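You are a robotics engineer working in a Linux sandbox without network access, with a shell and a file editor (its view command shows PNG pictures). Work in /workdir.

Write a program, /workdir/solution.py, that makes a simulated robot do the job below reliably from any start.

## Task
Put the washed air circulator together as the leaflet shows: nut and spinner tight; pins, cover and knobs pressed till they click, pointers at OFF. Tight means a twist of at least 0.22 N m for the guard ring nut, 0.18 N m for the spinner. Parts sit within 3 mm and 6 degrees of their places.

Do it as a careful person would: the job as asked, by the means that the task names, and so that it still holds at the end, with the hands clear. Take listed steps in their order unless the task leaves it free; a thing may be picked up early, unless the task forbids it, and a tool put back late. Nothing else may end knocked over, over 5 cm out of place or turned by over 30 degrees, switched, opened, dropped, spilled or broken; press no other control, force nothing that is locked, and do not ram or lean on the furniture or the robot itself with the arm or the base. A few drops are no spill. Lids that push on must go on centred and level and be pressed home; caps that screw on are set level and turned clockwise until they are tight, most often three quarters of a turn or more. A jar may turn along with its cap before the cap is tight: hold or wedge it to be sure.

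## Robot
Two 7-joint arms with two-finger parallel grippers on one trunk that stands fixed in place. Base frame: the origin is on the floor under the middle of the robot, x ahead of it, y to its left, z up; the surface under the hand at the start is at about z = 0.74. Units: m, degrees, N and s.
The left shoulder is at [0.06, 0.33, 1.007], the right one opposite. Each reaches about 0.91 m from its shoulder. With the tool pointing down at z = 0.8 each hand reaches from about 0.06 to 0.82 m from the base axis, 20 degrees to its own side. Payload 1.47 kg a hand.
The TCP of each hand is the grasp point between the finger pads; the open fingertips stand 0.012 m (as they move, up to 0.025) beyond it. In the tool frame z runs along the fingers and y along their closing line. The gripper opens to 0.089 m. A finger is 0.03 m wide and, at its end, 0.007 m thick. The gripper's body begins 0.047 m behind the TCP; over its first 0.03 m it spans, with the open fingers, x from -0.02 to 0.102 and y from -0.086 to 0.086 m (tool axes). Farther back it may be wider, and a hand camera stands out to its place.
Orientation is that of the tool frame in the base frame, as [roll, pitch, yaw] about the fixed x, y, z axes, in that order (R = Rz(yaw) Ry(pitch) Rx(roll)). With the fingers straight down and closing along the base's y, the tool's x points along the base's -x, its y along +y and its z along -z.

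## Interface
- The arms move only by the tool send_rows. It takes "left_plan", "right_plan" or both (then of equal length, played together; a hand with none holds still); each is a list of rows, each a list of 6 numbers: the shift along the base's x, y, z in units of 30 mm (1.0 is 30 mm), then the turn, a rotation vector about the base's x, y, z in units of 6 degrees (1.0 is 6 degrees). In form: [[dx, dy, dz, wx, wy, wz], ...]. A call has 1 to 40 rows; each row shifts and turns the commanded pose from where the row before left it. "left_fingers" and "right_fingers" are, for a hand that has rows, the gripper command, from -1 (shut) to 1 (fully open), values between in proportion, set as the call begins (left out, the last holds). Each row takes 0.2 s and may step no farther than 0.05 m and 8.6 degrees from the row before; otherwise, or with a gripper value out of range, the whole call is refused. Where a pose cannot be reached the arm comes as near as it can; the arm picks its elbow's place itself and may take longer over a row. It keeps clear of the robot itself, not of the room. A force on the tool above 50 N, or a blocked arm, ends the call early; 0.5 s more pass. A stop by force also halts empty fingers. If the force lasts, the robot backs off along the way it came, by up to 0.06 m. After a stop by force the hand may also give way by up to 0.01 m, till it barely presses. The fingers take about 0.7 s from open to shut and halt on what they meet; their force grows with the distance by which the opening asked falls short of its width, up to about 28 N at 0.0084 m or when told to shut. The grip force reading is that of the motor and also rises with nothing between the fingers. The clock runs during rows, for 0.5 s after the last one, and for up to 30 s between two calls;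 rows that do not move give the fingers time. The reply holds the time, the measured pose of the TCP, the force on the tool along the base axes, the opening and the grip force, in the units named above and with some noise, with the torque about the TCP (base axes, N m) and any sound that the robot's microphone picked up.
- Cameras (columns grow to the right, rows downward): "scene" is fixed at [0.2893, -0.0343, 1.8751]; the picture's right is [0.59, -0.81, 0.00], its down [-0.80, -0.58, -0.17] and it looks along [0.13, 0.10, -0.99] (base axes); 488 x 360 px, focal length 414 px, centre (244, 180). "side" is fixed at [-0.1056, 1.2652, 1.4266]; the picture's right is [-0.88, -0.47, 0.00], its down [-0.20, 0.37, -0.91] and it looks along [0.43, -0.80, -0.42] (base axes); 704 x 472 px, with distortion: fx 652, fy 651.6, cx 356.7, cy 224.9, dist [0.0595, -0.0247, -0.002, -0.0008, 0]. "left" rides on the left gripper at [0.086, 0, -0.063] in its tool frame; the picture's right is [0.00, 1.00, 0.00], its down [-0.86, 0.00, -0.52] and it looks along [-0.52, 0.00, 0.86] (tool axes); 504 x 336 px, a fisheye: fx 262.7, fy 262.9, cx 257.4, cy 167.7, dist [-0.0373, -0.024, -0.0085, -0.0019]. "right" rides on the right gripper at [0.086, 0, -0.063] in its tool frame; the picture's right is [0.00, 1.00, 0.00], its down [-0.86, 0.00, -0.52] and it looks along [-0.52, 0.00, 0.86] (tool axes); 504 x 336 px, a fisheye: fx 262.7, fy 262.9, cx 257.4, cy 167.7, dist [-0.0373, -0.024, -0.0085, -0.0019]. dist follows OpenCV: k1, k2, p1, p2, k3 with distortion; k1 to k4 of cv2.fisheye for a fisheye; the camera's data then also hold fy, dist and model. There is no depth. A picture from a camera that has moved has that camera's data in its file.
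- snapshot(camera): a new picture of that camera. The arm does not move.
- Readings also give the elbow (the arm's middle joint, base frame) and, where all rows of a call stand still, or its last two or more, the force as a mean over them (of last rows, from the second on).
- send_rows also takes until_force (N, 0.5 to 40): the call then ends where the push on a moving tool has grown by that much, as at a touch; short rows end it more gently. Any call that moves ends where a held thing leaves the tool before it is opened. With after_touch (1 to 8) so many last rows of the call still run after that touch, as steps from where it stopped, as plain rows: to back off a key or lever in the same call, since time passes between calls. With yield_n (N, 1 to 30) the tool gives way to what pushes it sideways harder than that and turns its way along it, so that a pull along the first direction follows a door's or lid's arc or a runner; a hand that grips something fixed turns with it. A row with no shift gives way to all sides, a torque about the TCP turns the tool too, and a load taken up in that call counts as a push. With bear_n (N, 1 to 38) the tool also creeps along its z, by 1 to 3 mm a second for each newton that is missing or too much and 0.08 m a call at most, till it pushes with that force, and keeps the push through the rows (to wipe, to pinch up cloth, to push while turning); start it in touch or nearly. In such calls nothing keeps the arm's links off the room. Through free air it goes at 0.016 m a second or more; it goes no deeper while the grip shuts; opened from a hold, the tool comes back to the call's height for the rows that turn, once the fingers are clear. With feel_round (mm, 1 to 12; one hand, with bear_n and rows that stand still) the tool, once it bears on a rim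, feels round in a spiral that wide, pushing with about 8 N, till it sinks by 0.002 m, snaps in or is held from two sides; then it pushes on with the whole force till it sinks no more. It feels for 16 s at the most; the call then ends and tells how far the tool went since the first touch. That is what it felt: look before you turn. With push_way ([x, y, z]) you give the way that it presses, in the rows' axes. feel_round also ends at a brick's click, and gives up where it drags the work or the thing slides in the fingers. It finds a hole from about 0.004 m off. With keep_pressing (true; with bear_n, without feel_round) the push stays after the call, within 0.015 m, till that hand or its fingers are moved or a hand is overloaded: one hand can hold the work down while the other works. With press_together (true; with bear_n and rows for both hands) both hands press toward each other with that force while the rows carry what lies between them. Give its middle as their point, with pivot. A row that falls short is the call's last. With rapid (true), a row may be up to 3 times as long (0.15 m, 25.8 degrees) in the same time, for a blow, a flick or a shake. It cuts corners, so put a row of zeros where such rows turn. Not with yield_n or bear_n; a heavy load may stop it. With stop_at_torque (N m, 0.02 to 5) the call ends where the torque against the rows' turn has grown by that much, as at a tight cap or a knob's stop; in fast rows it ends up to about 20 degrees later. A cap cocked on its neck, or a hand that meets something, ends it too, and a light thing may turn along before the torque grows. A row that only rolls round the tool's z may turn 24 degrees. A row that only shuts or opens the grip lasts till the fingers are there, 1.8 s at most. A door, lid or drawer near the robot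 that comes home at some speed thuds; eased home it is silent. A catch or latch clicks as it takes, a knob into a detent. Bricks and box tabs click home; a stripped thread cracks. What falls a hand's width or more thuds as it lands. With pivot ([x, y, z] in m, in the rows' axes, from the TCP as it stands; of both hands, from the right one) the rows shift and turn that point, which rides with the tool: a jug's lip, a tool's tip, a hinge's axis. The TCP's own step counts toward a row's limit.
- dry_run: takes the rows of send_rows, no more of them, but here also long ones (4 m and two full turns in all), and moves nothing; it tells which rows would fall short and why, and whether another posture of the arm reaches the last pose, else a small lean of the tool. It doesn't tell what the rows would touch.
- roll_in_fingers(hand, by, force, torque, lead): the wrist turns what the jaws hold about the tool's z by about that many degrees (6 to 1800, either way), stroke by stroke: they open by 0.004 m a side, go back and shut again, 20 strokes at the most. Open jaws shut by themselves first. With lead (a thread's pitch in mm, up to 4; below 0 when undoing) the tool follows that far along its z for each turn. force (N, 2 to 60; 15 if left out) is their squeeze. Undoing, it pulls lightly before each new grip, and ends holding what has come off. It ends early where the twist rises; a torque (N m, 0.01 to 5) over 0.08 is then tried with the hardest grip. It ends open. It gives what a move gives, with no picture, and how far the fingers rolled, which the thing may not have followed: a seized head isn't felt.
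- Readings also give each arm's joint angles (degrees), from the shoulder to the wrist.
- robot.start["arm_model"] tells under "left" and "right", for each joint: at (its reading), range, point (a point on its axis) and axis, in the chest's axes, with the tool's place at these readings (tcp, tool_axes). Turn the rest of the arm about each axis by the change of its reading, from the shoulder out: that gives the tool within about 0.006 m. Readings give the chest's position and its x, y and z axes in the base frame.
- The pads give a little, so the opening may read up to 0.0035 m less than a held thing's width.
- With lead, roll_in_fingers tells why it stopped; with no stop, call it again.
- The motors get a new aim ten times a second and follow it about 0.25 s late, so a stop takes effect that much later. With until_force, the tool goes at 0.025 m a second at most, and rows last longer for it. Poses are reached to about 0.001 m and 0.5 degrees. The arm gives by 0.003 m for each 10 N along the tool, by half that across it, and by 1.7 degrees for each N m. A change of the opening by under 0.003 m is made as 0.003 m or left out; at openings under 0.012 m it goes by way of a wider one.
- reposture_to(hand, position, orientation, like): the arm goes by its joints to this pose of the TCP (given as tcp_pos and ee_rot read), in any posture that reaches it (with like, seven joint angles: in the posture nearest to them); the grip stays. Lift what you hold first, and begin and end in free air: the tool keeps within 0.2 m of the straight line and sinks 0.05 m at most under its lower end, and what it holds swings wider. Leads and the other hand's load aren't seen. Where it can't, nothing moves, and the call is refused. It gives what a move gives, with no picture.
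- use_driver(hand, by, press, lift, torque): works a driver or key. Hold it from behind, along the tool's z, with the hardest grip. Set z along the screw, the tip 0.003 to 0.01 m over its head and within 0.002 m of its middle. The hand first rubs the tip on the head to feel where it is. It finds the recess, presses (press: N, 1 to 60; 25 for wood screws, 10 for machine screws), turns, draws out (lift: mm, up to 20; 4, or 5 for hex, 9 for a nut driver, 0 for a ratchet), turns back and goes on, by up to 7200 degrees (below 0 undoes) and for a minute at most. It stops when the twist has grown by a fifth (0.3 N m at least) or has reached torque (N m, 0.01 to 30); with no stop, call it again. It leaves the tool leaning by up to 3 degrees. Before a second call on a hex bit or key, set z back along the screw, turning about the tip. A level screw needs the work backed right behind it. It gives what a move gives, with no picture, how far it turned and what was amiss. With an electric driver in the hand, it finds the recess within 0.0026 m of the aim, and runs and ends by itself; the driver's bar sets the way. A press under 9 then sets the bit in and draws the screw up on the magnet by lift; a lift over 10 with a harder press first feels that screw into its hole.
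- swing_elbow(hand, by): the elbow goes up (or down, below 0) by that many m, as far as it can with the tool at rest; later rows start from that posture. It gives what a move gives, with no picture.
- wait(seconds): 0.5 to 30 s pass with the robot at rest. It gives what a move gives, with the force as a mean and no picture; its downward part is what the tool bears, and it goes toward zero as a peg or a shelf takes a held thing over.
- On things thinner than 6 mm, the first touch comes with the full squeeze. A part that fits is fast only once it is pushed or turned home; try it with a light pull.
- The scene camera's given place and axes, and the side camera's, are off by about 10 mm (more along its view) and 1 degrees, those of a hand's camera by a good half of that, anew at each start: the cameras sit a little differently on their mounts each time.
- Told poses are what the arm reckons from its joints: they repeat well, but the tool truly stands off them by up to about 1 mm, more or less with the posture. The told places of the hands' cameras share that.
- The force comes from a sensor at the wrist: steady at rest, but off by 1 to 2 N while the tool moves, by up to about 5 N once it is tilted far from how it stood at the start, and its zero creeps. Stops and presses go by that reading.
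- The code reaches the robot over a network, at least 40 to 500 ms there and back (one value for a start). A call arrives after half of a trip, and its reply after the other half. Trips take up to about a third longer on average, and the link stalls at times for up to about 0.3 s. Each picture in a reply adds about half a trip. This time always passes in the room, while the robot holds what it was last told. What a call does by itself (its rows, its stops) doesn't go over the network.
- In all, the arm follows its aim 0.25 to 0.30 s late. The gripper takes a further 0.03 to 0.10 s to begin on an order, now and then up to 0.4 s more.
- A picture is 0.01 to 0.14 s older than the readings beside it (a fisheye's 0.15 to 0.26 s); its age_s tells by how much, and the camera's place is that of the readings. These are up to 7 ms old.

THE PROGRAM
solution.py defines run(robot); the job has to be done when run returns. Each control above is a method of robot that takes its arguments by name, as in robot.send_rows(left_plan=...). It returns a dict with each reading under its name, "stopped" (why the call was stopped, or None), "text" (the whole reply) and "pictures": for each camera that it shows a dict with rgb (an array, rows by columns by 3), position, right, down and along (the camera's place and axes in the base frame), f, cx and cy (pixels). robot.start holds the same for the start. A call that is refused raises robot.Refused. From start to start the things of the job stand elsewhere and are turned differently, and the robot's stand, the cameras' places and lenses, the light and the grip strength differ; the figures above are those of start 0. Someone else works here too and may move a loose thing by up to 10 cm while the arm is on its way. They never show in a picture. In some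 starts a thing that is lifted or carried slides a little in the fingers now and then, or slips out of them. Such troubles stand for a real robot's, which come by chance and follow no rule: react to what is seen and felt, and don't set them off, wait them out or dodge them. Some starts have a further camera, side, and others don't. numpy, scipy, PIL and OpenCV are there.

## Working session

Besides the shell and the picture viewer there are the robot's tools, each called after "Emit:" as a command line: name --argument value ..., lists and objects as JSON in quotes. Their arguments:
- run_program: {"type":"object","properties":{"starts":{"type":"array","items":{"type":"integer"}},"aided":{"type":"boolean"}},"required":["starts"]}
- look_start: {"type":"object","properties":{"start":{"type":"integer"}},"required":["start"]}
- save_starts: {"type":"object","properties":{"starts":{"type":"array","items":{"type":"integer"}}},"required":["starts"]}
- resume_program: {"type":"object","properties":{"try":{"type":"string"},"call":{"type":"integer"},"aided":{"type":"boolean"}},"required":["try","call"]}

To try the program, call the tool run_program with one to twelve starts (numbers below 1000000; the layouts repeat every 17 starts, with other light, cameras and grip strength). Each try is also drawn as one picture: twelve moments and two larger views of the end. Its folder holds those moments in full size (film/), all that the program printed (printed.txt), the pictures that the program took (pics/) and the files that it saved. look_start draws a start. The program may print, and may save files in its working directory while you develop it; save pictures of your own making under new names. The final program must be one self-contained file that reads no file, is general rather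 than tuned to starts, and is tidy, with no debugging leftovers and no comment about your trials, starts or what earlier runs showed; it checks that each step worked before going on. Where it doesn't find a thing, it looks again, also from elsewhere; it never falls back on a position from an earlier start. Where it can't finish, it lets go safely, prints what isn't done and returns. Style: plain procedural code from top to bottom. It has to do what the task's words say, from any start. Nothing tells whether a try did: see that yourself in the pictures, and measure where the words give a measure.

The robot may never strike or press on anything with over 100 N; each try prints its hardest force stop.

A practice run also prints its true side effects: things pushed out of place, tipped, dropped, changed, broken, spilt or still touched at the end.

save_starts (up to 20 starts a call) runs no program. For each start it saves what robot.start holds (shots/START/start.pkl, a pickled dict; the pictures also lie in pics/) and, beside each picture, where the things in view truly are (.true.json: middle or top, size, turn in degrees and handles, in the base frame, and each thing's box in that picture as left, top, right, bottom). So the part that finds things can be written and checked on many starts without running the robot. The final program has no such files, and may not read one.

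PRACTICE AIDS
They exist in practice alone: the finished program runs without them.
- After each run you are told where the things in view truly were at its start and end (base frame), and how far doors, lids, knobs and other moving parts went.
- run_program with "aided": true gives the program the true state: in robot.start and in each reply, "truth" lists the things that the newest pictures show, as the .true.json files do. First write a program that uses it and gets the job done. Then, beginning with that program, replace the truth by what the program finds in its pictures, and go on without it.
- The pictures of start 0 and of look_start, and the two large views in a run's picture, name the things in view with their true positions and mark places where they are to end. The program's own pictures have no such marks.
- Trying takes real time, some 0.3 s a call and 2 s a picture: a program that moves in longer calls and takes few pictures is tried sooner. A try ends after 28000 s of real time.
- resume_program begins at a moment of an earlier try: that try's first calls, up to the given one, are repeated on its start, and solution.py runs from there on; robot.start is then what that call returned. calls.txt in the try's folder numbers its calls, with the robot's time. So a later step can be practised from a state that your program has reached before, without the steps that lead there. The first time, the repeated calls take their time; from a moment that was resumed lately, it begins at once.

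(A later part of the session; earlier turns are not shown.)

```bash
cd /workdir; cat src/i_handle.py
```

```text
# ---------------------------------------------------------------- choosing how to take a part

# A part's width in the jaws, their gap on the way down, and how high over its foot their tips end.
GRIPS = {'knob': (0.0268, 0.040, 0.005), 'nut': (0.049, 0.062, 0.002), 'spinner': (0.029, 0.042, 0.004),
         'impeller': (0.038, 0.050, 0.0165), 'cover': (0.042, 0.055, 0.0085), 'pin': (0.014, 0.022, 0.017),
         'rear guard': (0.0075, 0.022, 0.032), 'front guard': (0.0412, 0.056, 0.044)}
DICE = np.random.default_rng(0)


def tips_at(point, side, lean, width, offset):
    """The tool frame with the lowest edge of the fingertips at the point's height, and their `offset` along x over it."""
    frame = tool_frame([0, 0, 0, side, lean])
    tips = apply(frame, [(x, 0, fingertip(width)) for x in (offset, -0.015, 0.015)])
    return upright(*(point - np.r_[tips[0, :2], tips[1:, 2].min()])) @ frame


def upright_grips(shape):
    """Tool frames, in a standing part's frame, that take it from above."""
    width, _, low = GRIPS[shape]
    if shape == 'rear guard':
        return np.array([tips_at(0.086 * toward(at) + low * UP, at + turn, 0, width, 0)
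                         for at in (135, 120, 150, 105, 225, 240, 210, 255) for turn in (-90, 90)])
    ways = [(low, lean, max(-lean / 2000, -0.012)) for lean in (0, 8, 16, 24, 32, 40)]
    if shape == 'pin':
        ways = [(low - 0.001, lean, min(-0.012, -lean / 3200)) for lean in range(0, 41, 8)]
        ways += [(low - lean / 2200, lean, 0.011) for lean in (0, 8, 16)]
    return np.array([tips_at(height * UP, side, lean, width, offset) for side in range(0, 360, 15) for height, lean, offset in ways])


def crowding(frames, width, gap, skip, step=0.005):
    """How closely the hand comes to things as it shuts in each tool frame; from 1 on it is too close."""
    points = np.vstack([hand_points(gap, step), finger_points(width, step)])
    return np.maximum(0.005 - clearance(apply(frames, points), skip, True).min(-1), 0) / 0.005


def burden(*costs):
    return sum(np.where(cost > 1, 5 * cost, cost ** 2) for cost in costs)


def whim(count=None):
    """Chance costs that grow with the setbacks, so that a grip that failed is not tried over and over."""
    return DICE.uniform(-0.15, 0.15, count) * min(link['setbacks'], 3)


def choose(name, grips, seats, hands=HANDS):
    """The cost, hand, grip and seat that are easiest both where the part lies and where it goes."""
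    best, (width, gap, _) = (40, None, None, None), GRIPS[kind(name)]
    crowded = crowding(where[name] @ grips, width, gap, [name])
    leans = abs(tool_pose(where[name] @ grips)[:, 4])
    for hand in hands:
        costs = burden(strain(hand, where[name] @ grips), crowded) + leans / 60 + whim(len(grips))
        for number in np.argsort(costs, kind='stable'):
            if costs[number] >= best[0]:
                break
            ends = costs[number] + burden(strain(hand, seats @ grips[number]))
            hopeful = np.argsort(ends, kind='stable')[:8]
            if ends[hopeful[0]] < best[0]:
                totals = ends[hopeful] + burden(crowding(seats[hopeful] @ grips[number], width, gap, [name]))
                if totals.min() < best[0]:
                    best = totals.min(), hand, grips[number], seats[hopeful[totals.argmin()]]
    return best


def all_round(seat):
    return np.array([seat @ upright(yaw=yaw) for yaw in range(0, 360, 15)])


# ---------------------------------------------------------------- working by touch

STIFFNESS = 2500


def settle(hand, frame):
    """Brings the tool to a frame in free air and takes the force there as its zero."""
    aim[hand], link['idle'] = tool(hand), reading(hand, 'wrist_force')
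    if glide(hand, frame, step=0.01, turn=4, rest=2, until_force=6) or length(push(hand)) > 4:
        raise Setback(f'the {hand} hand met something')
    link['idle'] = reading(hand, 'wrist_force')


def push(hand):
    return reading(hand, 'wrist_force') - link['idle']


def bear_down(hand, goal, limit=3.5, step=0.002):
    """Steps the tool down to a frame, giving way sideways, until it bears with the limit or something clicks.

    Returns how far above the frame it is.
    """
    clicks = link['clicks']
    for _ in range(60):
        off, force = (tool(hand) - goal)[:3, 3], push(hand)
        if off[2] < 0.0004 or force[2] > limit or link['clicks'] > clicks:
            break
        touching = length(force) > 1.5
        sideways = force[:2] / STIFFNESS if touching else -0.6 * off[:2]
        down = min(step, (limit + 2.5 - force[2]) / STIFFNESS if touching else off[2])
        if follow(hand, [upright(*sideways, -down) @ aim[hand]] * 2):
            raise Setback(f'the {hand} hand was stopped: {link["reply"]["stopped"]}')
    return (tool(hand) - goal)[2, 3]


def lift(hand, height):
    if glide(hand, raised(aim[hand], height), step=0.006) and link['reply']['stopped']:
        raise Setback(f'the {hand} hand was stopped as it rose: {link["reply"]["stopped"]}')


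def load(hand):
    """The frame of the part in the hand."""
    return tool(hand) @ held[hand][1]


def holds(hand):
    return hand in held and reading(hand, 'opening') > 0.35 * GRIPS[kind(held[hand][0])][0]


def regard(hand, resting=False):
    """Looks how the part sits in the fingers: where it rests it can only have been shifted, later it can slide down."""
    name, frame, view = held[hand][0], load(hand), snap(hand)
    about = frame @ upright(yaw=heading((inverse(frame) @ tool(hand))[:3, 1]) - 90)
    about[:3, 3] = apply(tool(hand), 0.02 * UP)
    play = (0.004, 0.002, 0, 0, 0, 0) if resting else (0, 0.0015, 0.01, 0, 0, 0)
    if resting and not stands(frame):
        play = (0, 0.002, 0.004, 0.2, 0, 0)
    if 'guard' in name:
        play = (0.004, 0.002, 0.004, 0.03, 0.03, 0.05)
    shape = kind(name).replace('knob', 'pointer')
    if shape == 'pointer' and resting:
        frame, share = read_pointer(frame, view)
    else:
        frame, share = max((fit(shape, raised(frame, -slide), [view], play, (7, 4, 3, 2), about) for slide in (0, 0.004, 0.008)[:1 if resting else 3]),
                           key=lambda found: found[1])
    if not holds(hand):
        raise Setback(f'the {kind(name)} has left the fingers')
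    sight = (frame - eye(view))[:3, 3]
    slid = (load(hand) - frame)[2, 3] * length(sight[:2]) / length(sight) > 0.0005
    if share > 0.25 and (resting or slid or 'guard' in name):
        held[hand] = name, inverse(tool(hand)) @ frame


def grasp(hand, name, frame, width, slack=0.003, step=0.004):
    """Lets the open fingers down round a part, to a tool frame, and shuts them."""
    settle(hand, raised(frame, 0.022))
    if bear_down(hand, frame, 3, step) > slack:
        raise Setback(f'the fingers met something beside the {kind(name)}')
    if abs(fingers(hand, 0) - width) > 0.003:
        raise Setback(f'the fingers did not close on the {kind(name)}')
    held[hand] = name, inverse(tool(hand)) @ where[name]


def hover(hand, name, grip, gap):
    """Brings the open hand over a part and looks whether that is still there."""
    call_on(hand)
    fingers(hand, gap)
    travel(hand, raised(where[name] @ grip, 0.045))
    view = snap(hand)
    frame, share = refit(name, where[name], [view], (10, 6, 4, 3, 2))
    if kind(name) == 'knob':
        frame, share = read_pointer(frame if share > 0.45 else where[name], view)
    if share < 0.35 or length((frame - where[name])[:3, 3]) > 0.008:
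        raise Setback(f'the {kind(name)} is not where it was')
    where[name] = frame


def pick(hand, name, grip):
    width, gap, _ = GRIPS[kind(name)]
    hover(hand, name, grip, gap)
    grasp(hand, name, where[name] @ grip, width)
    regard(hand, resting=True)
    lift(hand, 0.03)


def caught(hand):
    """Whether the held part, eased off what it rests on, is stopped both ways sideways, as in a hole."""
    middle, places = raised(tool(hand), 0.001), []
    for way in (-1, 1, 0):
        follow(hand, [middle @ upright(y=0.002 * way)] * 3)
        places.append(tool(hand)[:3, 3])
    return length(places[0] - places[1]) < 0.002


# Where to try, one after the other, till a part finds its hole.
PROBES = [upright(*radius * toward(angle)) for radius, count in ((0, 1), (0.0012, 6), (0.0024, 12))
          for angle in np.arange(count) * 360 / count + radius * 25000]


def probe(hand, seat, limit):
    """Eases the held part off what it rests on, moves it over a seat and lets it down. Returns how far it sank."""
    goal, level = raised(seat, -0.002) @ inverse(held[hand][1]), tool(hand)[2, 3]
    for frame in (aim[hand], goal):
        if glide(hand, raised(frame, level + 0.001 - frame[2, 3]), rest=1):
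            raise Setback(f'the {hand} hand was stopped: {link["reply"]["stopped"]}')
    bear_down(hand, goal, limit, 0.0025)
    return level - tool(hand)[2, 3]


def insert(hand, seat, depth, slack=0.002):
    """Lets the held part down onto a seat that it enters by `depth`, trying round about if it catches."""
    name = held[hand][0]
    travel(hand, raised(seat, depth + 0.012) @ inverse(held[hand][1]))
    regard(hand)
    settle(hand, raised(seat, depth + 0.003) @ inverse(held[hand][1]))
    for number, shift in enumerate(PROBES):
        dropped = probe(hand, shift @ seat, 3.5) > 0.7 * depth and number > 0
        if (load(hand) - seat)[2, 3] > slack and (number == 0 or 'guard' in name):
            regard(hand)
        proud = (load(hand) - seat)[2, 3]
        if proud <= slack:
            return
        if proud < 0.009 and 'guard' not in name and (dropped or (number % 6 == 0 and caught(hand))):
            bear_down(hand, raised(tool(hand), -0.003))
            held[hand] = name, inverse(tool(hand)) @ raised(load(hand), (seat - load(hand))[2, 3])
            return
    raise Setback(f'the {kind(name)} did not go into its place')


def let_go(hand, place=None):
    """Takes the load off the part, notes its place, opens the fingers a little and draws them up."""
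    name = held[hand][0]
    follow(hand, [upright(*(tool(hand) - aim[hand])[:3, 3]) @ aim[hand]] * 2)
    where[name] = load(hand) if place is None else place
    del held[hand]
    fingers(hand, reading(hand, 'opening') + 0.008)
    lift(hand, 0.03)


def push_home(hand, spot):
    """Pushes ever harder with the spot of the tool that touches, keeping it in place and then rocking it, until something clicks."""
    clicks, place = link['clicks'], apply(tool(hand), spot)
    for shift in PROBES[:1] * 12 + PROBES[1:7] * 2:
        back = apply(shift, place) - apply(tool(hand), spot) + push(hand) / STIFFNESS
        down = np.clip((29 - push(hand)[2]) / STIFFNESS, -0.003, 0.003)
        if follow(hand, [upright(*back[:2], -down) @ aim[hand]] * 2) or link['clicks'] > clicks:
            return
    follow(hand, [aim[hand]] * 15, bear_n=38, push_way=[0, 0, -1])


def press(name):
    """Looks that a part sits on its place and presses straight down on it with the shut fingertips until it clicks."""
    top = BULK[kind(name)][0][1] * UP
    ways = [(0, 0), (0, 0.011), (0, -0.011)] + [(lean, -0.0145) for lean in (8, 16, 24, 32, 40)]
    options = np.array([tips_at(apply(where[name], top), side, lean, 0, offset) for lean, offset in ways for side in range(0, 360, 15)])
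    crowded = burden(crowding(options, 0, 0, [name])) + abs(tool_pose(options)[:, 4]) / 40
    costs = np.array([burden(strain(hand, options)) + crowded for hand in HANDS])
    hand, frame = HANDS[costs.min(1).argmin()], options[costs.min(0).argmin()]
    call_on(hand)
    seen, share = fit(name, where[name], [look(hand, apply(where[name], top), 0.16, 0, 36)])
    if share < 0.3:
        forget(name)
        raise Setback(f'the {kind(name)} is not on its place')
    frame = upright(*(seen - where[name])[:3, 3]) @ frame
    fingers(hand, 0)
    travel(hand, raised(frame, 0.02))
    settle(hand, raised(frame, 0.008))
    start, clicks = aim[hand], link['clicks']
    if bear_down(hand, raised(frame, -0.01)) > 0.001 and link['clicks'] == clicks:
        push_home(hand, apply(inverse(frame), apply(seen, top)))
    glide(hand, raised(start, 0.015), step=0.008)
    if link['clicks'] == clicks:
        raise Setback(f'the {kind(name)} did not click')
    fast.add(name)


def screwed(frame, point, pitch, first, last, step):
    """Tool frames that follow a thread clockwise about an upright axis through the point, from one angle to another."""
    angles = np.linspace(first, last, int(abs(last - first) / step) + 2)
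    return [upright(*point, -angle) @ upright(*-point) @ raised(frame, -pitch * angle / 360) for angle in angles]


def wrench(hand, point, pitch, torque, idle):
    """Turns on in small steps and tells whether the twist has come to lie well over the torque."""
    twists = []
    while len(twists) < 20 and (len(twists) < 3 or max(twists[-2:]) > 0.08):
        follow(hand, screwed(aim[hand], point, pitch, 0, 1.2, 2)[1:] * 2)
        twists.append(reading(hand, 'torque')[2] - idle)
        if twists[-1] > 1.85 * torque or sum(twist > 1.3 * torque for twist in twists) > 3:
            return True
    return False


def tighten(name, pitch, low, torque):
    """Turns a part down its six turns of thread, stroke by stroke and the last one slowly, until it is tight."""
    hand, (width, gap, _) = 'left', GRIPS[name]
    locate(hand)
    point = on_body(z=low)[:3, 3]
    for lean, swing in ((0, 264), (5, 140), (8, 120), (12, 100), (16, 90), (22, 80)):
        start = tips_at(point, bearing(hand, point) + swing / 2, lean, width, -0.0005 * lean)
        if strain(hand, np.array(screwed(start, point, pitch, 0, swing, 10))).max() < 0.95:
            break
    step = 8 if lean else 12
    fingers(hand, gap)
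    travel(hand, raised(start, 0.03))
    settle(hand, raised(start, 0.02))
    if bear_down(hand, start, 4, 0.004) > 0.002:
        raise Setback(f'the fingers met something beside the {name}')
    while turns[name] < 3600:
        idle = reading(hand, 'torque')[2]
        if abs(fingers(hand, 0) - width) > 0.003:
            if not turns[name]:
                forget(name)
            raise Setback(f'the fingers did not close on the {name}')
        quick = np.clip(2040 - turns[name], 0, swing)
        stroke = screwed(start, point, pitch, 0, quick, step)[1:] + screwed(start, point, pitch, quick, swing, 2.5)[1:]
        tight = follow(hand, stroke, stop_at_torque=0.12) and wrench(hand, point, pitch, torque, idle)
        fingers(hand, gap)
        done = (tool_pose(start)[3] - tool_pose(tool(hand))[3] + 20) % 360 - 20
        turns[name] += done
        if tight and turns[name] < 1500:
            raise Setback(f'the {name} binds before it is down')
        if tight:
            fast.add(name)
            return lift(hand, 0.03)
        follow(hand, screwed(start, point, pitch, done, 0, step) + [start])
    del turns[name]
    raise Setback(f'the {name} does not get tight')
```

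```bash
cd /workdir; cat src/j_pins.py src/k_job.py; cat dev/tail.py; cat dev/mk.sh
```

```text
# ---------------------------------------------------------------- the pins

PINS = [name for name in PARTS if kind(name) == 'pin']


def sockets():
    return [frame for name, frame in where.items() if kind(name) == 'socket']


def pin_hand(name):
    return 'left' if where[name][1, 3] > 0.15 else 'right'


def pin_from(name, views):
    """How a pin lies or stands where its head was seen, and the share of its edges that agree."""
    head = apply(where[name], HEAD)
    guesses = [lying(upright(*head[:2], floor(head), yaw)) for yaw in range(0, 360, 30)]
    guesses += [raised(frame, 0.003) for frame in sockets() if length((frame[:3, 3] - head)[:2]) < 0.02]
    fits = [max((refit(name, guess, views, (8, 5, 3, 2)) for guess in guesses), key=lambda found: found[1])]
    frame = fits[0][0]
    if not stands(frame) and clearance(apply(frame, np.outer([0, 0.004, 0.008], UP)), PINS).min() < 0.002:
        fits += [refit(name, lying(bed(frame), tilt), views, (8, 5, 3, 2)) for tilt in (8, 14, 20, 26)]
    return max(fits, key=lambda found: found[1])


def study_pins(name):
    """Looks closely at a pin, and at the sockets and other pins that lie near it."""
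    hand = pin_hand(name)
    call_on(hand)
    point = apply(where[name], HEAD)
    views = [look(hand, point, 0.17, turn, lean) for turn, lean in ((55, 0), (-55, 0), (0, 30))]
    for socket in [thing for thing in where if kind(thing) == 'socket' and length(where[thing][:3, 3] - point) < 0.1]:
        frame, share = fit('socket', where[socket], views, SLIDE, (5, 3, 2))
        if share > 0.5:
            where[socket] = frame
    for near in [pin for pin in PINS if pin in set(where) - fixed and length(apply(where[pin], HEAD) - point) < 0.07]:
        frame, share = pin_from(near, views)
        if share > 0.4:
            where[near] = frame
        elif near == name:
            del where[name]
            raise Setback('the pin is not where it was')


def bed(frame):
    """The upright frame on the floor under a lying pin's head, with the stem along its -x."""
    head = apply(frame, HEAD)
    return upright(*head[:2], floor(head), heading(frame[:3, 2]))


def slanted_grips():
    """Tool frames, in a lying pin's frame, that take its head from so far behind that it can be turned upright."""
    grips = [tips_at(np.array([0.002, 0, 0.0015]), 180, lean, 0.014, -0.015) for lean in (57, 62, 52)]
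    return inverse(lying(np.eye(4))) @ np.array(grips)


# Ways to pinch a lying pin: across its head, end to end, and by the head's two faces above the stem. Each has the hand's turn
# from the pin's axis, the width, the two spots to be pressed, how far the fingertips may go past them, and the cost of a poor hold.
PINCHES = [(turn + flip, width, np.array(spots), depths, risk) for turn, width, spots, depths, risk in (
    (0, 0.014, [(0, -0.007, 0.02), (0, 0.007, 0.02)], (0.0015, 0.008), 0),
    (90, 0.027, [(0, 0, 0), (0, 0, 0.027)], (0.0015, 0.008), 0),
    (90, 0.014, [(-0.006, 0, 0.013), (-0.006, 0, 0.027)], (0.002, 0.003), 0.8)) for flip in (0, 180)]


def pin_grips(settings, hand, name, turn, width, spots):
    """Costs, tool frames and gaps of grips on a lying pin; in a narrow place only a corner of the pads gets round it.

    The settings are the hand's skew and lean, how far the spots lie in from the pads' tips and off their middle,
    and how far along the head it is taken.
    """
    pin, (skew, lean, deep, offset, along) = where[name], settings
    spots = apply(pin, spots + np.outer(along * (turn % 180 == 0), UP)[:, None])
    frames = tool_frame(np.c_[spots.mean(1), heading(pin[:3, 2]) + turn + skew, lean])
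    corners = [(0, side * radius, z) for side in (-1, 1) for radius, z in ((0.003, 0.027 - width), (0.007, 0.013), (0.007, 0.027))]
    across = apply(inverse(frames) @ pin, corners)[..., 1]
    frames[:, :3, 3] = apply(frames, np.c_[-offset, (across.max(1) + across.min(1)) / 2, deep - fingertip(width)][:, None])[:, 0]
    gaps, on_pad, shut = np.ptp(across, axis=1) + 0.004, apply(inverse(frames), spots), finger_points(width, 0.003)
    points = apply(frames, shut + np.sign(shut * [0, 1, 0]) * (gaps - width)[:, None, None] / 2)
    margins = [np.minimum(0.015 - abs(on_pad[..., 0]), fingertip(width) - on_pad[..., 2]).min(1),
               clearance(np.hstack([points, apply(frames, shut)]), fixed | {name}).min(1),
               3 * (points[..., 2].min(1) - bed(pin)[2, 3]),
               clearance(apply(frames, hand_points(width, 0.03)[len(finger_points(width, 0.03)):]), [name], True).min(1)]
    costs = (np.maximum(1 - np.array(margins) / 0.0045, 0) ** 2).sum(0)
    return costs + 0.3 * burden(strain(hand, frames)) + abs(skew) / 100 + abs(lean) / 300, frames, gaps


def any_grip(hand, name):
    """The tool frame, width, gap and depth that get round a lying pin best, whichever way it then sits in the fingers."""
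    options = []
    for *pinch, depths, risk in PINCHES[:6 if where[name][2, 2] > -0.05 else 4]:
        bounds = [(-25, 25), (-30, 56), depths, (-0.0135, 0.0135), (-0.005, 0.005)]
        best = differential_evolution(lambda settings: pin_grips(settings, hand, name, *pinch)[0], bounds, maxiter=25, popsize=12,
                                      seed=DICE, polish=False, updating='deferred', vectorized=True)
        costs, frames, gaps = pin_grips(best.x[:, None], hand, name, *pinch)
        options.append((costs[0] + risk + whim(), frames[0], pinch[1], gaps[0], best.x[2]))
    return min(options, key=lambda option: option[0])[1:]


def lay_out(name):
    """Takes a lying pin from wherever it is and lays it in the open, with its stem pointing away from the right arm."""
    hand = pin_hand(name)
    frame, width, gap, depth = any_grip(hand, name)
    grip, slanted = inverse(lying(bed(where[name]))) @ frame, slanted_grips()[0]
    points = [apply(where['tray 1'], (x, y, 0.004)) for x in (-0.03, 0.02, 0.07) for y in (-0.07, 0, 0.07)]
    turns_off = np.array([0, 15, -15, 30, -30, 60, -60, 90, -90, 135, -135, 180])
    spots = np.array([lying(upright(*point, bearing('right', point) + 180 + turn)) for point in points for turn in turns_off])
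    costs = 3 * burden(strain(hand, spots @ grip), crowding(spots @ grip, width, width + 0.02, [name]))
    costs += np.minimum(burden(strain('right', spots @ slanted), crowding(spots @ slanted, 0.014, 0.04, [name])), 5)
    costs += np.tile(abs(turns_off), len(points)) / 36
    hopeful = np.argsort(costs)[:25]
    ways = [tool_frame(route(hand, tool_pose(frame), tool_pose(spot @ grip), 0.83)[1]) for spot in spots[hopeful]]
    spot = spots[hopeful[np.argmin(costs[hopeful] + [burden(strain(hand, way).max()) for way in ways])]]
    call_on(hand)
    fingers(hand, gap)
    travel(hand, raised(frame, 0.04))
    grasp(hand, name, frame, width, max(depth, 0.002), 0.002)
    if glide(hand, raised(aim[hand], 0.005), step=0.002, rest=2) or push(hand)[2] < -1.2:
        glide(hand, frame, step=0.002)
        let_go(hand)
        raise Setback('the pin does not come free')
    lift(hand, 0.025)
    travel(hand, raised(spot @ grip, 0.025))
    settle(hand, raised(spot @ grip, 0.012))
    bear_down(hand, raised(spot @ grip, 0.002), 2)
    let_go(hand, spot)


def stand_up(name):
    """Stands a lying pin in the first free socket that is handy."""
    taken = [frame[:3, 3] for pin, frame in where.items() if pin in PINS and stands(frame)]
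    free = [all_round(raised(frame, 0.010)) for frame in sockets() if all(length(frame[:3, 3] - point) > 0.015 for point in taken)]
    for _ in range(3):
        cost, hand, grip, seat = min((choose(name, slanted_grips(), seats, ['right']) for seats in free), key=lambda way: max(way[0], 2.5))
        if cost < 3.2 and where[name][2, 2] > -0.05:
            pick(hand, name, grip)
            insert(hand, seat, 0.006, 0.0025)
            return let_go(hand, raised(seat, -0.007))
        lay_out(name)
        study_pins(name)
    raise Setback('the pin does not come to lie in the open')


def next_pin(name):
    """Gives the name to the handiest loose pin: one that stands, else the one with most room round it."""
    find(name)
    ring = 0.02 * toward(np.arange(0, 360, 30.0))
    best = max((pin for pin in PINS if pin in where and pin not in fixed),
               key=lambda pin: stands(where[pin]) + np.minimum(clearance(apply(where[pin], HEAD) + ring, [pin]), 0.01).mean())
    where[best], where[name] = where[name], where[best]


# ---------------------------------------------------------------- the steps of the leaflet

def bring(name, seats, depth, slack):
    """Takes a part from where it was last seen to one of its seats, given in the body's frame. Returns the hand and the seat."""
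    _, hand, grip, seat = choose(name, upright_grips(kind(name)), where['body'] @ seats)
    if not hand:
        raise Setback(f'there is no way to take the {kind(name)}')
    seat = inverse(where['body']) @ seat
    locate(hand)
    pick(hand, name, grip)
    insert(hand, where['body'] @ seat, depth, slack)
    return hand, where['body'] @ seat


def install(name, seats, depth, slack=0.002):
    hand, seat = bring(name, seats, depth, slack)
    fixed.add(name)
    let_go(hand, seat)


def fit_knob(name):
    seat = upright(*STEMS[int(name[-1]) - 1], 0.028)[None]
    if name not in fixed:
        find(name)
        install(name, seat, 0.010)
    for _ in range(3):
        if name in fast:
            return
        view = look(link['hand'], apply(where[name], 0.017 * UP), 0.16, 0, 40)
        frame, share = read_pointer(where[name], view)
        if max(share, fit('knob', where[name], [view])[1]) < 0.35:
            forget(name)
            raise Setback('the knob is not on its stem')
        if share < 0.5 or abs(heading((inverse(where['body']) @ frame)[:3, 0])) < 4:
            return press(name)
        where[name] = frame
        install(name, seat, 0.010)
    raise Setback('the knob does not point at OFF')


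def fit_rear_guard(name):
    if name not in fixed:
        find(name)
        install(name, upright(z=0.100)[None], 0.018)
    frame, share = fit(name, where[name], two_views(link['hand'], 0.12), FLAT)
    if share < 0.4:
        raise Setback('the rear guard is not seen on its place')
    where[name] = frame


def fit_nut(name):
    if name not in turns:
        find(name)
        install(name, all_round(upright(z=0.110)), 0.008)
        turns[name] = 0
    tighten(name, 0.0013, 0.109, 0.22)
    where[name] = on_body(z=0.103)


def fit_impeller(name):
    if name not in fixed:
        find(name)
        install(name, all_round(upright(z=0.124)), 0.037)


def fit_spinner(name):
    if name not in turns:
        find(name)
        install(name, all_round(upright(z=0.157)), 0.004, 0.0015)
        turns[name] = 0
    tighten(name, 0.0012, 0.155, 0.18)
    where[name] = on_body(z=0.150)


def fit_front_guard(name):
    seat = inverse(where['body']) @ raised(where['rear guard'], 0.036)
    lugs = [(x, y, 0) for x, y in LUGS]
    if name not in fixed:
        find(name)
        install(name, seat[None], 0.005)
    for allowed in (0.0022, 0.0026, 0.003):
        frame, share = fit(name, where[name], two_views(link['hand'], 0.14), FLAT)
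        if share < 0.4:
            raise Setback('the front guard is not seen on its place')
        where[name] = frame
        if length(apply(frame, lugs) - apply(where['body'] @ seat, lugs)).max() < allowed:
            return
        install(name, seat[None], 0.005)
    raise Setback('the lugs of the guards do not meet')


def work_in(hand, name):
    """Works a pin that is in the front guard's lug on into the rear guard's, moving the loose front guard round about."""
    seat, clicks = raised(load(hand), (where['rear guard'] - load(hand))[2, 3] + 0.037), link['clicks']
    for shift in PROBES:
        probe(hand, shift @ seat, 10)
        if (load(hand) - seat)[2, 3] < 0.002:
            bear_down(hand, raised(tool(hand), -0.01 * (link['clicks'] == clicks)), 20, 0.003)
            fixed.add(name)
            if link['clicks'] > clicks:
                fast.add(name)
            return let_go(hand)
    raise Setback('the pin does not go into the rear guard')


def fit_pin(name):
    if name not in fixed:
        next_pin(name)
        study_pins(name)
        if not stands(where[name]):
            stand_up(name)
            study_pins(name)
        if not stands(where[name]):
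            raise Setback('the pin does not stand in its socket')
        seat = inverse(where['body']) @ where['front guard'] @ upright(*LUGS[PINS.index(name)], 0.006)
        work_in(bring(name, all_round(seat), 0.003, 0.0015)[0], name)
    if name not in fast:
        press(name)


def fit_cover(name):
    if name not in fixed:
        find(name)
        install(name, all_round(inverse(where['body']) @ raised(where['front guard'], 0.048)), 0.006, 0.004)
    if name not in fast:
        press(name)


# ---------------------------------------------------------------- the job

def put_back(hand):
    """Returns the held part to where it was taken."""
    back = where[held[hand][0]] @ inverse(held[hand][1])
    lift(hand, 0.02)
    travel(hand, raised(back, 0.03))
    settle(hand, raised(back, 0.015))
    bear_down(hand, raised(back, -0.004))
    let_go(hand)


def recover():
    """Frees the hand at work after a setback."""
    hand = link['hand']
    if wall_gap(hand, reading(hand, 'joint angles')) < -0.01:
        note(link['robot'].swing_elbow(hand=hand, by=0.1))
    aim.update({either: tool(either) for either in HANDS})
    if holds(hand):
        return put_back(hand)
    if hand in held:
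        forget(held.pop(hand)[0])
    if room(hand, aim[hand]) < 0.02:
        fingers(hand, min(reading(hand, 'opening') + 0.006, WIDE))
        lift(hand, 0.03)


def set_down():
    """Lowers a part that is still held onto whatever lies below it, and lets go."""
    hand = link['hand']
    if holds(hand):
        glide(hand, raised(aim[hand], TABLE - load(hand)[2, 3]), step=0.005, until_force=4)
        let_go(hand)


def persist(step, *arguments, tries=12):
    """Does a step, and after a setback frees the hand and does it again. Tells whether it worked."""
    for attempt in range(tries):
        link['setbacks'] = attempt
        try:
            if attempt:
                recover()
            step(*arguments)
            return True
        except (Setback, link['robot'].Refused) as trouble:
            print(f'Setback: {trouble}')
    return False


def run(robot):
    link.update(robot=robot, hand='left')
    note(robot.start)
    fixed.add('body')
    for hand in HANDS:
        aim[hand], mount[hand] = tool(hand), np.zeros(6)
    ready = persist(find_body, tries=1) and all(persist(calibrate, hand) and persist(take_stock, hand) for hand in HANDS)
    steps = {'knob 1': fit_knob, 'knob 2': fit_knob, 'rear guard': fit_rear_guard, 'nut': fit_nut, 'impeller': fit_impeller,
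             'spinner': fit_spinner, 'front guard': fit_front_guard, **dict.fromkeys(PINS, fit_pin), 'cover': fit_cover}
    for name in list(steps):
        if not (ready and persist(steps[name], name)):
            break
        del steps[name]
    if steps and ready:
        persist(recover, tries=2)
        persist(set_down, tries=1)
    for hand in HANDS if ready else ():
        persist(park, hand, tries=2)
    print('Not done: ' + ', '.join(steps) if steps else 'The air circulator is put together.')


# ======================= development log (not part of the program)
import pickle, functools, time, traceback
DEV = dict(log=open('log.txt', 'w'), snaps=[], depth=0, truth=[], calls=0)
np.set_printoptions(precision=1, suppress=True, linewidth=200)
DEV_NAMES={'fan body':'body','rear guard':'rear guard','fan impeller':'impeller','front guard':'front guard','guard ring nut':'nut','spinner':'spinner','centre cover':'cover','locking pin':'pin','control knob':'knob','guard tray':'tray','blade tray':'tray'}
def dlog(*a):
    print('%6.1f'%link['reply'].get('time_s',0) if 'reply' in link else '', '#%d'%DEV['calls'], ' '*DEV['depth'], *a, file=DEV['log']); DEV['log'].flush()
def dtruth(k,F):
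    out=[]; k={'pointer':'knob','rim':'rear guard'}.get(k,k)
    for t in DEV['truth']:
        if DEV_NAMES.get(t['name'])!=k: continue
        c=np.array(t['centre'],float); h={'body':.161,'rear guard':.041,'front guard':.054,'knob':.0165,'nut':.014,'spinner':.018,'cover':.018,'impeller':.026,'pin':.027,'tray':.02}[k]
        off={'body':0.025,'rear guard':-0.0043,'front guard':0.009,'impeller':-0.0033}.get(k,0)
        mine=apply(F,[-off,0,h/2]); out.append((length(mine-c),'err %s true %s yaw %s/%.0f tilt %s/%.0f'%((mine-c)*1000,t['centre'],t['yaw'],heading(F[:3,2]) if F[2,2]<0.7 else heading(F[:3,0])-90,t['tilt'],np.degrees(np.arccos(np.clip(F[2,2],-1,1))))))
    return min(out)[1] if out else ''
def dpose(F):
    p=tool_pose(F); return '(%.4f %.4f %.4f s%.0f l%.0f)'%tuple(p)
class DevRobot:
    def __init__(s,r): s.r=r; s.start=r.start; s.Refused=r.Refused
    def __getattr__(s,n):
        def f(**kw):
            DEV['calls']+=1
            try: r=getattr(s.r,n)(**kw)
            except s.Refused as e:
                DEV['calls']-=1; dlog('REFUSED',n,np.array(kw.get('position',0))*1000,np.array(kw.get('like',0)).round(),'from',reading(kw.get('hand','right'),'joint angles').round(),str(e)[:300]); raise
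            if n=='snapshot':
                p=dict(r['pictures'][kw['camera']]); DEV['truth']=r.get('truth') or []
                p.update(read={k:v for k,v in link['reply'].items() if k not in('pictures','text','truth')},truth=r.get('truth'),hand=kw['camera'],mount={h:m.copy() for h,m in mount.items()},where=dict(where),held=dict(held),call=DEV['calls'],fixed=set(fixed),bench=link.get('bench'),fast=set(fast),turns=dict(turns))
                p['rgb']=cv2.imencode('.jpg',p['rgb'],[cv2.IMWRITE_JPEG_QUALITY,97,cv2.IMWRITE_JPEG_SAMPLING_FACTOR,cv2.IMWRITE_JPEG_SAMPLING_FACTOR_444])[1]
                with open('snaps.pks','ab') as g: pickle.dump(p,g)
                return r
            h=kw.get('hand') or ('left' if 'left_plan' in kw else 'right'); old=link['reply']; link['reply']=r
            ex={k:v for k,v in r.items() if k not in('stopped','text','time_s','chest position','chest axes','truth','pictures','stops so far') and not k.startswith(('left','right','stopped in'))}
            opts={k:v for k,v in kw.items() if not k.endswith('_plan') and k not in('hand','position','orientation','like')}
            dlog('.',n[:4],h[0],len(kw.get(h+'_plan',[])),opts or '',dpose(tool(h)),'F',r.get(h+'_mean force',r[h+'_wrist_force']),'Tz',r[h+'_torque'][2],'o',r[h+'_opening'],'q3 %.0f q7 %.0f q5 %.0f q6 %.0f'%tuple(r[h+'_joint angles'][i] for i in(2,6,4,5)),'ey %.3f'%r[h+'_elbow'][1],(r['stopped'] or '')[:150],ex or '')
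            link['reply']=old
            return r
        return f
def dwrap(n,after=None):
    f=globals().get(n)
    if f is None: return
    @functools.wraps(f)
    def g(*a,**k):
        quiet=n in('fit','refit','choose')
        if not quiet: dlog('>',n,*[x for x in a if isinstance(x,(str,int,float))])
        DEV['depth']+=1
        try: r=f(*a,**k)
        except Exception as e: dlog('!',n,repr(e)); raise
        finally: DEV['depth']-=1
        if after: after(r,*a,**k)
        return r
    globals()[n]=g
def dfit(r,name,frame,views,*a,**k):
    if not DEV.get('mute'): dlog('fit',name,'moved',(r[0]-frame)[:3,3]*1000,'share %.2f'%r[1],dtruth(kind(name),r[0]))
def dmute(n):
    f=globals()[n]
    def g(*a,**k):
        DEV['mute']=True
        try: return f(*a,**k)
        finally: DEV['mute']=False
    globals()[n]=g
dmute('sightings'); dmute('best_spot'); dmute('study_pins')
dwrap('study_pins',lambda r,n: [dlog('  ',p,dtruth('pin',where[p])) for p in PINS if p in where and p not in fixed])
dwrap('any_grip',lambda r,*a: dlog('  grip',dpose(r[0]),r[1:],'crowd',crowding(r[0],r[1],r[2],[a[1]],0.003),'strain',strain(a[0],r[0])))
dwrap('fit',dfit)
dwrap('choose',lambda r,*a,**k: dlog('choose',a[0],'cost %.2f'%r[0],*([r[1],dpose(where[a[0]]@r[2]),dpose(r[3]@r[2])] if r[1] else [])))
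dwrap('survey',lambda r,*a,**k: dlog('  seen',*['%s(%.0f,%.0f)'%(n,*(1000*apply(inverse(where['body']),where[n][:3,3])[:2])) for n in PARTS if n in where and n not in fixed]))
dwrap('calibrate',lambda r,h: dlog('  mount',mount[h]*1000))
dwrap('regard',lambda r,h,**k: dlog('  in hand',held[h][1][:3,3]*1000,dtruth(kind(held[h][0]),load(h))))
for n in [n for n in list(globals()) if n.startswith('fit_')]+'pick insert bring work_in caught let_go press tighten install find recover put_back stand_up lay_out locate grasp examine'.split(): dwrap(n)
dev_run=run
def run(robot):
    try: dev_run(DevRobot(robot))
    except Exception as e:
        dlog(traceback.format_exc()); print(repr(e))
cd /workdir; cat src/[a-z]_*.py dev/tail.py $@ > solution.py; python -c "import ast;ast.parse(open('solution.py').read())"
```

```bash
cd /workdir; cat runs/034_start39/printed.txt | head -30; grep -n "blocked" runs/034_start39/log.txt | cut -c1-330
```

```text
Setback: the right arm was stopped on its way: stopped (right hand): the arm was blocked; the commanded pose is now the measured one
Setback: the right arm was stopped on its way: stopped (right hand): the arm was blocked; the commanded pose is now the measured one
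Setback: the fingers met something beside the pin
Setback: the fingers met something beside the pin
Setback: the fingers met something beside the pin
Setback: the fingers met something beside the pin
Setback: the fingers met something beside the pin
Setback: the fingers met something beside the pin
Setback: the fingers met something beside the pin
The air circulator is put together.
2:   4.4 #1   . repo r 0  (0.3630 -0.1908 1.0657 s141 l1) F [0.0, 0.0, 0.0] Tz 0.0 o 0.0888 q3 -5 q7 -115 q5 -1 q6 81 ey -0.382 stopped (right hand): the arm was blocked; the commanded pose is now the measured one {'the right forearm leant on something, up to 18 N': '', 'stopped (right hand)': 'the arm was blocked; the commanded
3:   4.4 #1   ! calibrate Setback('the right arm was stopped on its way: stopped (right hand): the arm was blocked; the commanded pose is now the measured one')
6:   6.4 #2   . repo r 0  (0.3583 -0.1965 1.0627 s137 l1) F [-0.3, 0.0, -0.5] Tz 0.0 o 0.0888 q3 -2 q7 -113 q5 0 q6 81 ey -0.376 stopped (right hand): the arm was blocked; the commanded pose is now the measured one {'the right forearm leant on something, up to 34 N': '', 'hardest press of base, trunk or arm so far': '33 N', 'sto
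7:   6.4 #2   ! calibrate Setback('the right arm was stopped on its way: stopped (right hand): the arm was blocked; the commanded pose is now the measured one')
```

```bash
cd /workdir; head -24 runs/034_start39/log.txt | cut -c1-520; python - <<'E'
import pickle,glob
print(glob.glob('runs/034_start39/*'))
E
ls shots | head -80 | tr '\n' ' '
```

```text
   0.0 #0  > calibrate left
   4.4 #1   . repo r 0  (0.3630 -0.1908 1.0657 s141 l1) F [0.0, 0.0, 0.0] Tz 0.0 o 0.0888 q3 -5 q7 -115 q5 -1 q6 81 ey -0.382 stopped (right hand): the arm was blocked; the commanded pose is now the measured one {'the right forearm leant on something, up to 18 N': '', 'stopped (right hand)': 'the arm was blocked; the commanded pose is now the measured one'}
   4.4 #1   ! calibrate Setback('the right arm was stopped on its way: stopped (right hand): the arm was blocked; the commanded pose is now the measured one')
   4.4 #1  > recover
   4.4 #1  > calibrate left
   6.4 #2   . repo r 0  (0.3583 -0.1965 1.0627 s137 l1) F [-0.3, 0.0, -0.5] Tz 0.0 o 0.0888 q3 -2 q7 -113 q5 0 q6 81 ey -0.376 stopped (right hand): the arm was blocked; the commanded pose is now the measured one {'the right forearm leant on something, up to 34 N': '', 'hardest press of base, trunk or arm so far': '33 N', 'stopped (right hand)': 'the arm was blocked; the commanded pose is now the measured one'}
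   6.4 #2   ! calibrate Setback('the right arm was stopped on its way: stopped (right hand): the arm was blocked; the commanded pose is now the measured one')
   6.4 #2  > recover
   6.4 #2  > calibrate left
   8.6 #3   . repo r 0  (0.2907 -0.2901 1.0257 s56 l4) F [-0.4, -0.3, -0.3] Tz 0.0 o 0.0888 q3 -0 q7 -49 q5 2 q6 82 ey -0.358  {'hardest press of base, trunk or arm so far': '33 N'}
  10.4 #4   . repo r 0  (0.2299 -0.3304 0.9994 s0 l5) F [-0.1, 0.2, -0.1] Tz 0.0 o 0.0888 q3 0 q7 -0 q5 0 q6 88 ey -0.329  {'hardest press of base, trunk or arm so far': '33 N'}
  11.4 #5   . send r 2  (0.2298 -0.3303 1.0003 s-0 l5) F [0.0, 0.1, 0.1] Tz 0.0 o 0.0888 q3 0 q7 -0 q5 0 q6 88 ey -0.329  {'hardest press of base, trunk or arm so far': '33 N'}
  13.4 #6   . repo l 0  (0.6055 0.1092 0.9306 s-144 l-5) F [-0.9, 0.0, 0.2] Tz -0.01 o 0.0888 q3 -0 q7 -118 q5 -5 q6 61 ey 0.265  {'hardest press of base, trunk or arm so far': '33 N'}
  14.5 #7   . send l 2  (0.6053 0.1092 0.9306 s-143 l-5) F [-0.2, -0.1, 0.3] Tz 0.0 o 0.0888 q3 -0 q7 -117 q5 -5 q6 61 ey 0.265  {'hardest press of base, trunk or arm so far': '33 N'}
  15.9 #9   . send l 2  (0.6048 0.1095 0.9504 s-143 l-5) F [-0.2, 0.1, 0.1] Tz 0.0 o 0.0888 q3 -0 q7 -118 q5 -5 q6 64 ey 0.267  {'hardest press of base, trunk or arm so far': '33 N'}
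  17.4 #10   . repo l 0  (0.6380 0.1625 0.9502 s-83 l25) F [-0.4, 0.2, -0.3] Tz 0.01 o 0.0888 q3 1 q7 -89 q5 28 q6 59 ey 0.309  {'hardest press of base, trunk or arm so far': '33 N'}
  18.4 #11   . send l 2  (0.6381 0.1626 0.9353 s-84 l25) F [0.0, 0.0, -0.4] Tz -0.01 o 0.0888 q3 1 q7 -90 q5 28 q6 58 ey 0.308  {'hardest press of base, trunk or arm so far': '33 N'}
  19.8 #13   . send l 2  (0.6382 0.1622 0.9485 s-84 l25) F [-0.2, 0.1, 0.2] Tz 0.01 o 0.0888 q3 1 q7 -89 q5 28 q6 59 ey 0.308  {'hardest press of base, trunk or arm so far': '33 N'}
  22.4 #14   . repo l 0  (0.5732 0.1583 0.9481 s-18 l45) F [0.1, 0.0, 0.6] Tz -0.02 o 0.0888 q3 -2 q7 -7 q5 9 q6 -9 ey 0.313  {'hardest press of base, trunk or arm so far': '33 N'}
  23.6 #15   . send l 3  (0.5734 0.1589 0.9175 s-19 l45) F [0.2, 0.0, 0.7] Tz -0.02 o 0.0888 q3 0 q7 0 q5 -1 q6 -15 ey 0.307  {'hardest press of base, trunk or arm so far': '33 N'}
  25.2 #17   . send l 3  (0.5733 0.1586 0.9480 s-19 l45) F [0.1, 0.1, 0.5] Tz -0.02 o 0.0888 q3 0 q7 2 q5 -3 q6 -10 ey 0.315  {'hardest press of base, trunk or arm so far': '33 N'}
  27.3 #18   . repo l 0  (0.6496 0.1326 0.9476 s-19 l10) F [-0.2, -0.3, 0.3] Tz 0.0 o 0.0888 q3 1 q7 0 q5 -1 q6 54 ey 0.280  {'hardest press of base, trunk or arm so far': '33 N'}
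  28.4 #19   . send l 2  (0.6492 0.1334 0.9382 s-18 l10) F [-0.4, 0.0, 0.2] Tz 0.0 o 0.0888 q3 1 q7 0 q5 -1 q6 53 ey 0.280  {'hardest press of base, trunk or arm so far': '33 N'}
  29.7 #21   . send l 2  (0.6493 0.1333 0.9456 s-18 l10) F [-0.3, -0.2, 0.0] Tz 0.0 o 0.0888 q3 1 q7 0 q5 -1 q6 54 ey 0.281  {'hardest press of base, trunk or arm so far': '33 N'}
['runs/034_start39/log.txt', 'runs/034_start39/film', 'runs/034_start39/calls.txt', 'runs/034_start39/solution.py', 'runs/034_start39/snaps.pks', 'runs/034_start39/printed.txt', 'runs/034_start39/pics', 'runs/034_start39/film.png']
0 1 10 11 12 13 14 15 16 2 3 39 4 5 6 7 8 9 900 901 902 903 904 905 906 907 908 909 910 911 912 913 914 915 916 917 918 919 920 921 922 923 924 925 926 927 928 929 930 931 932 933 934 935 936 937 938 939 
```

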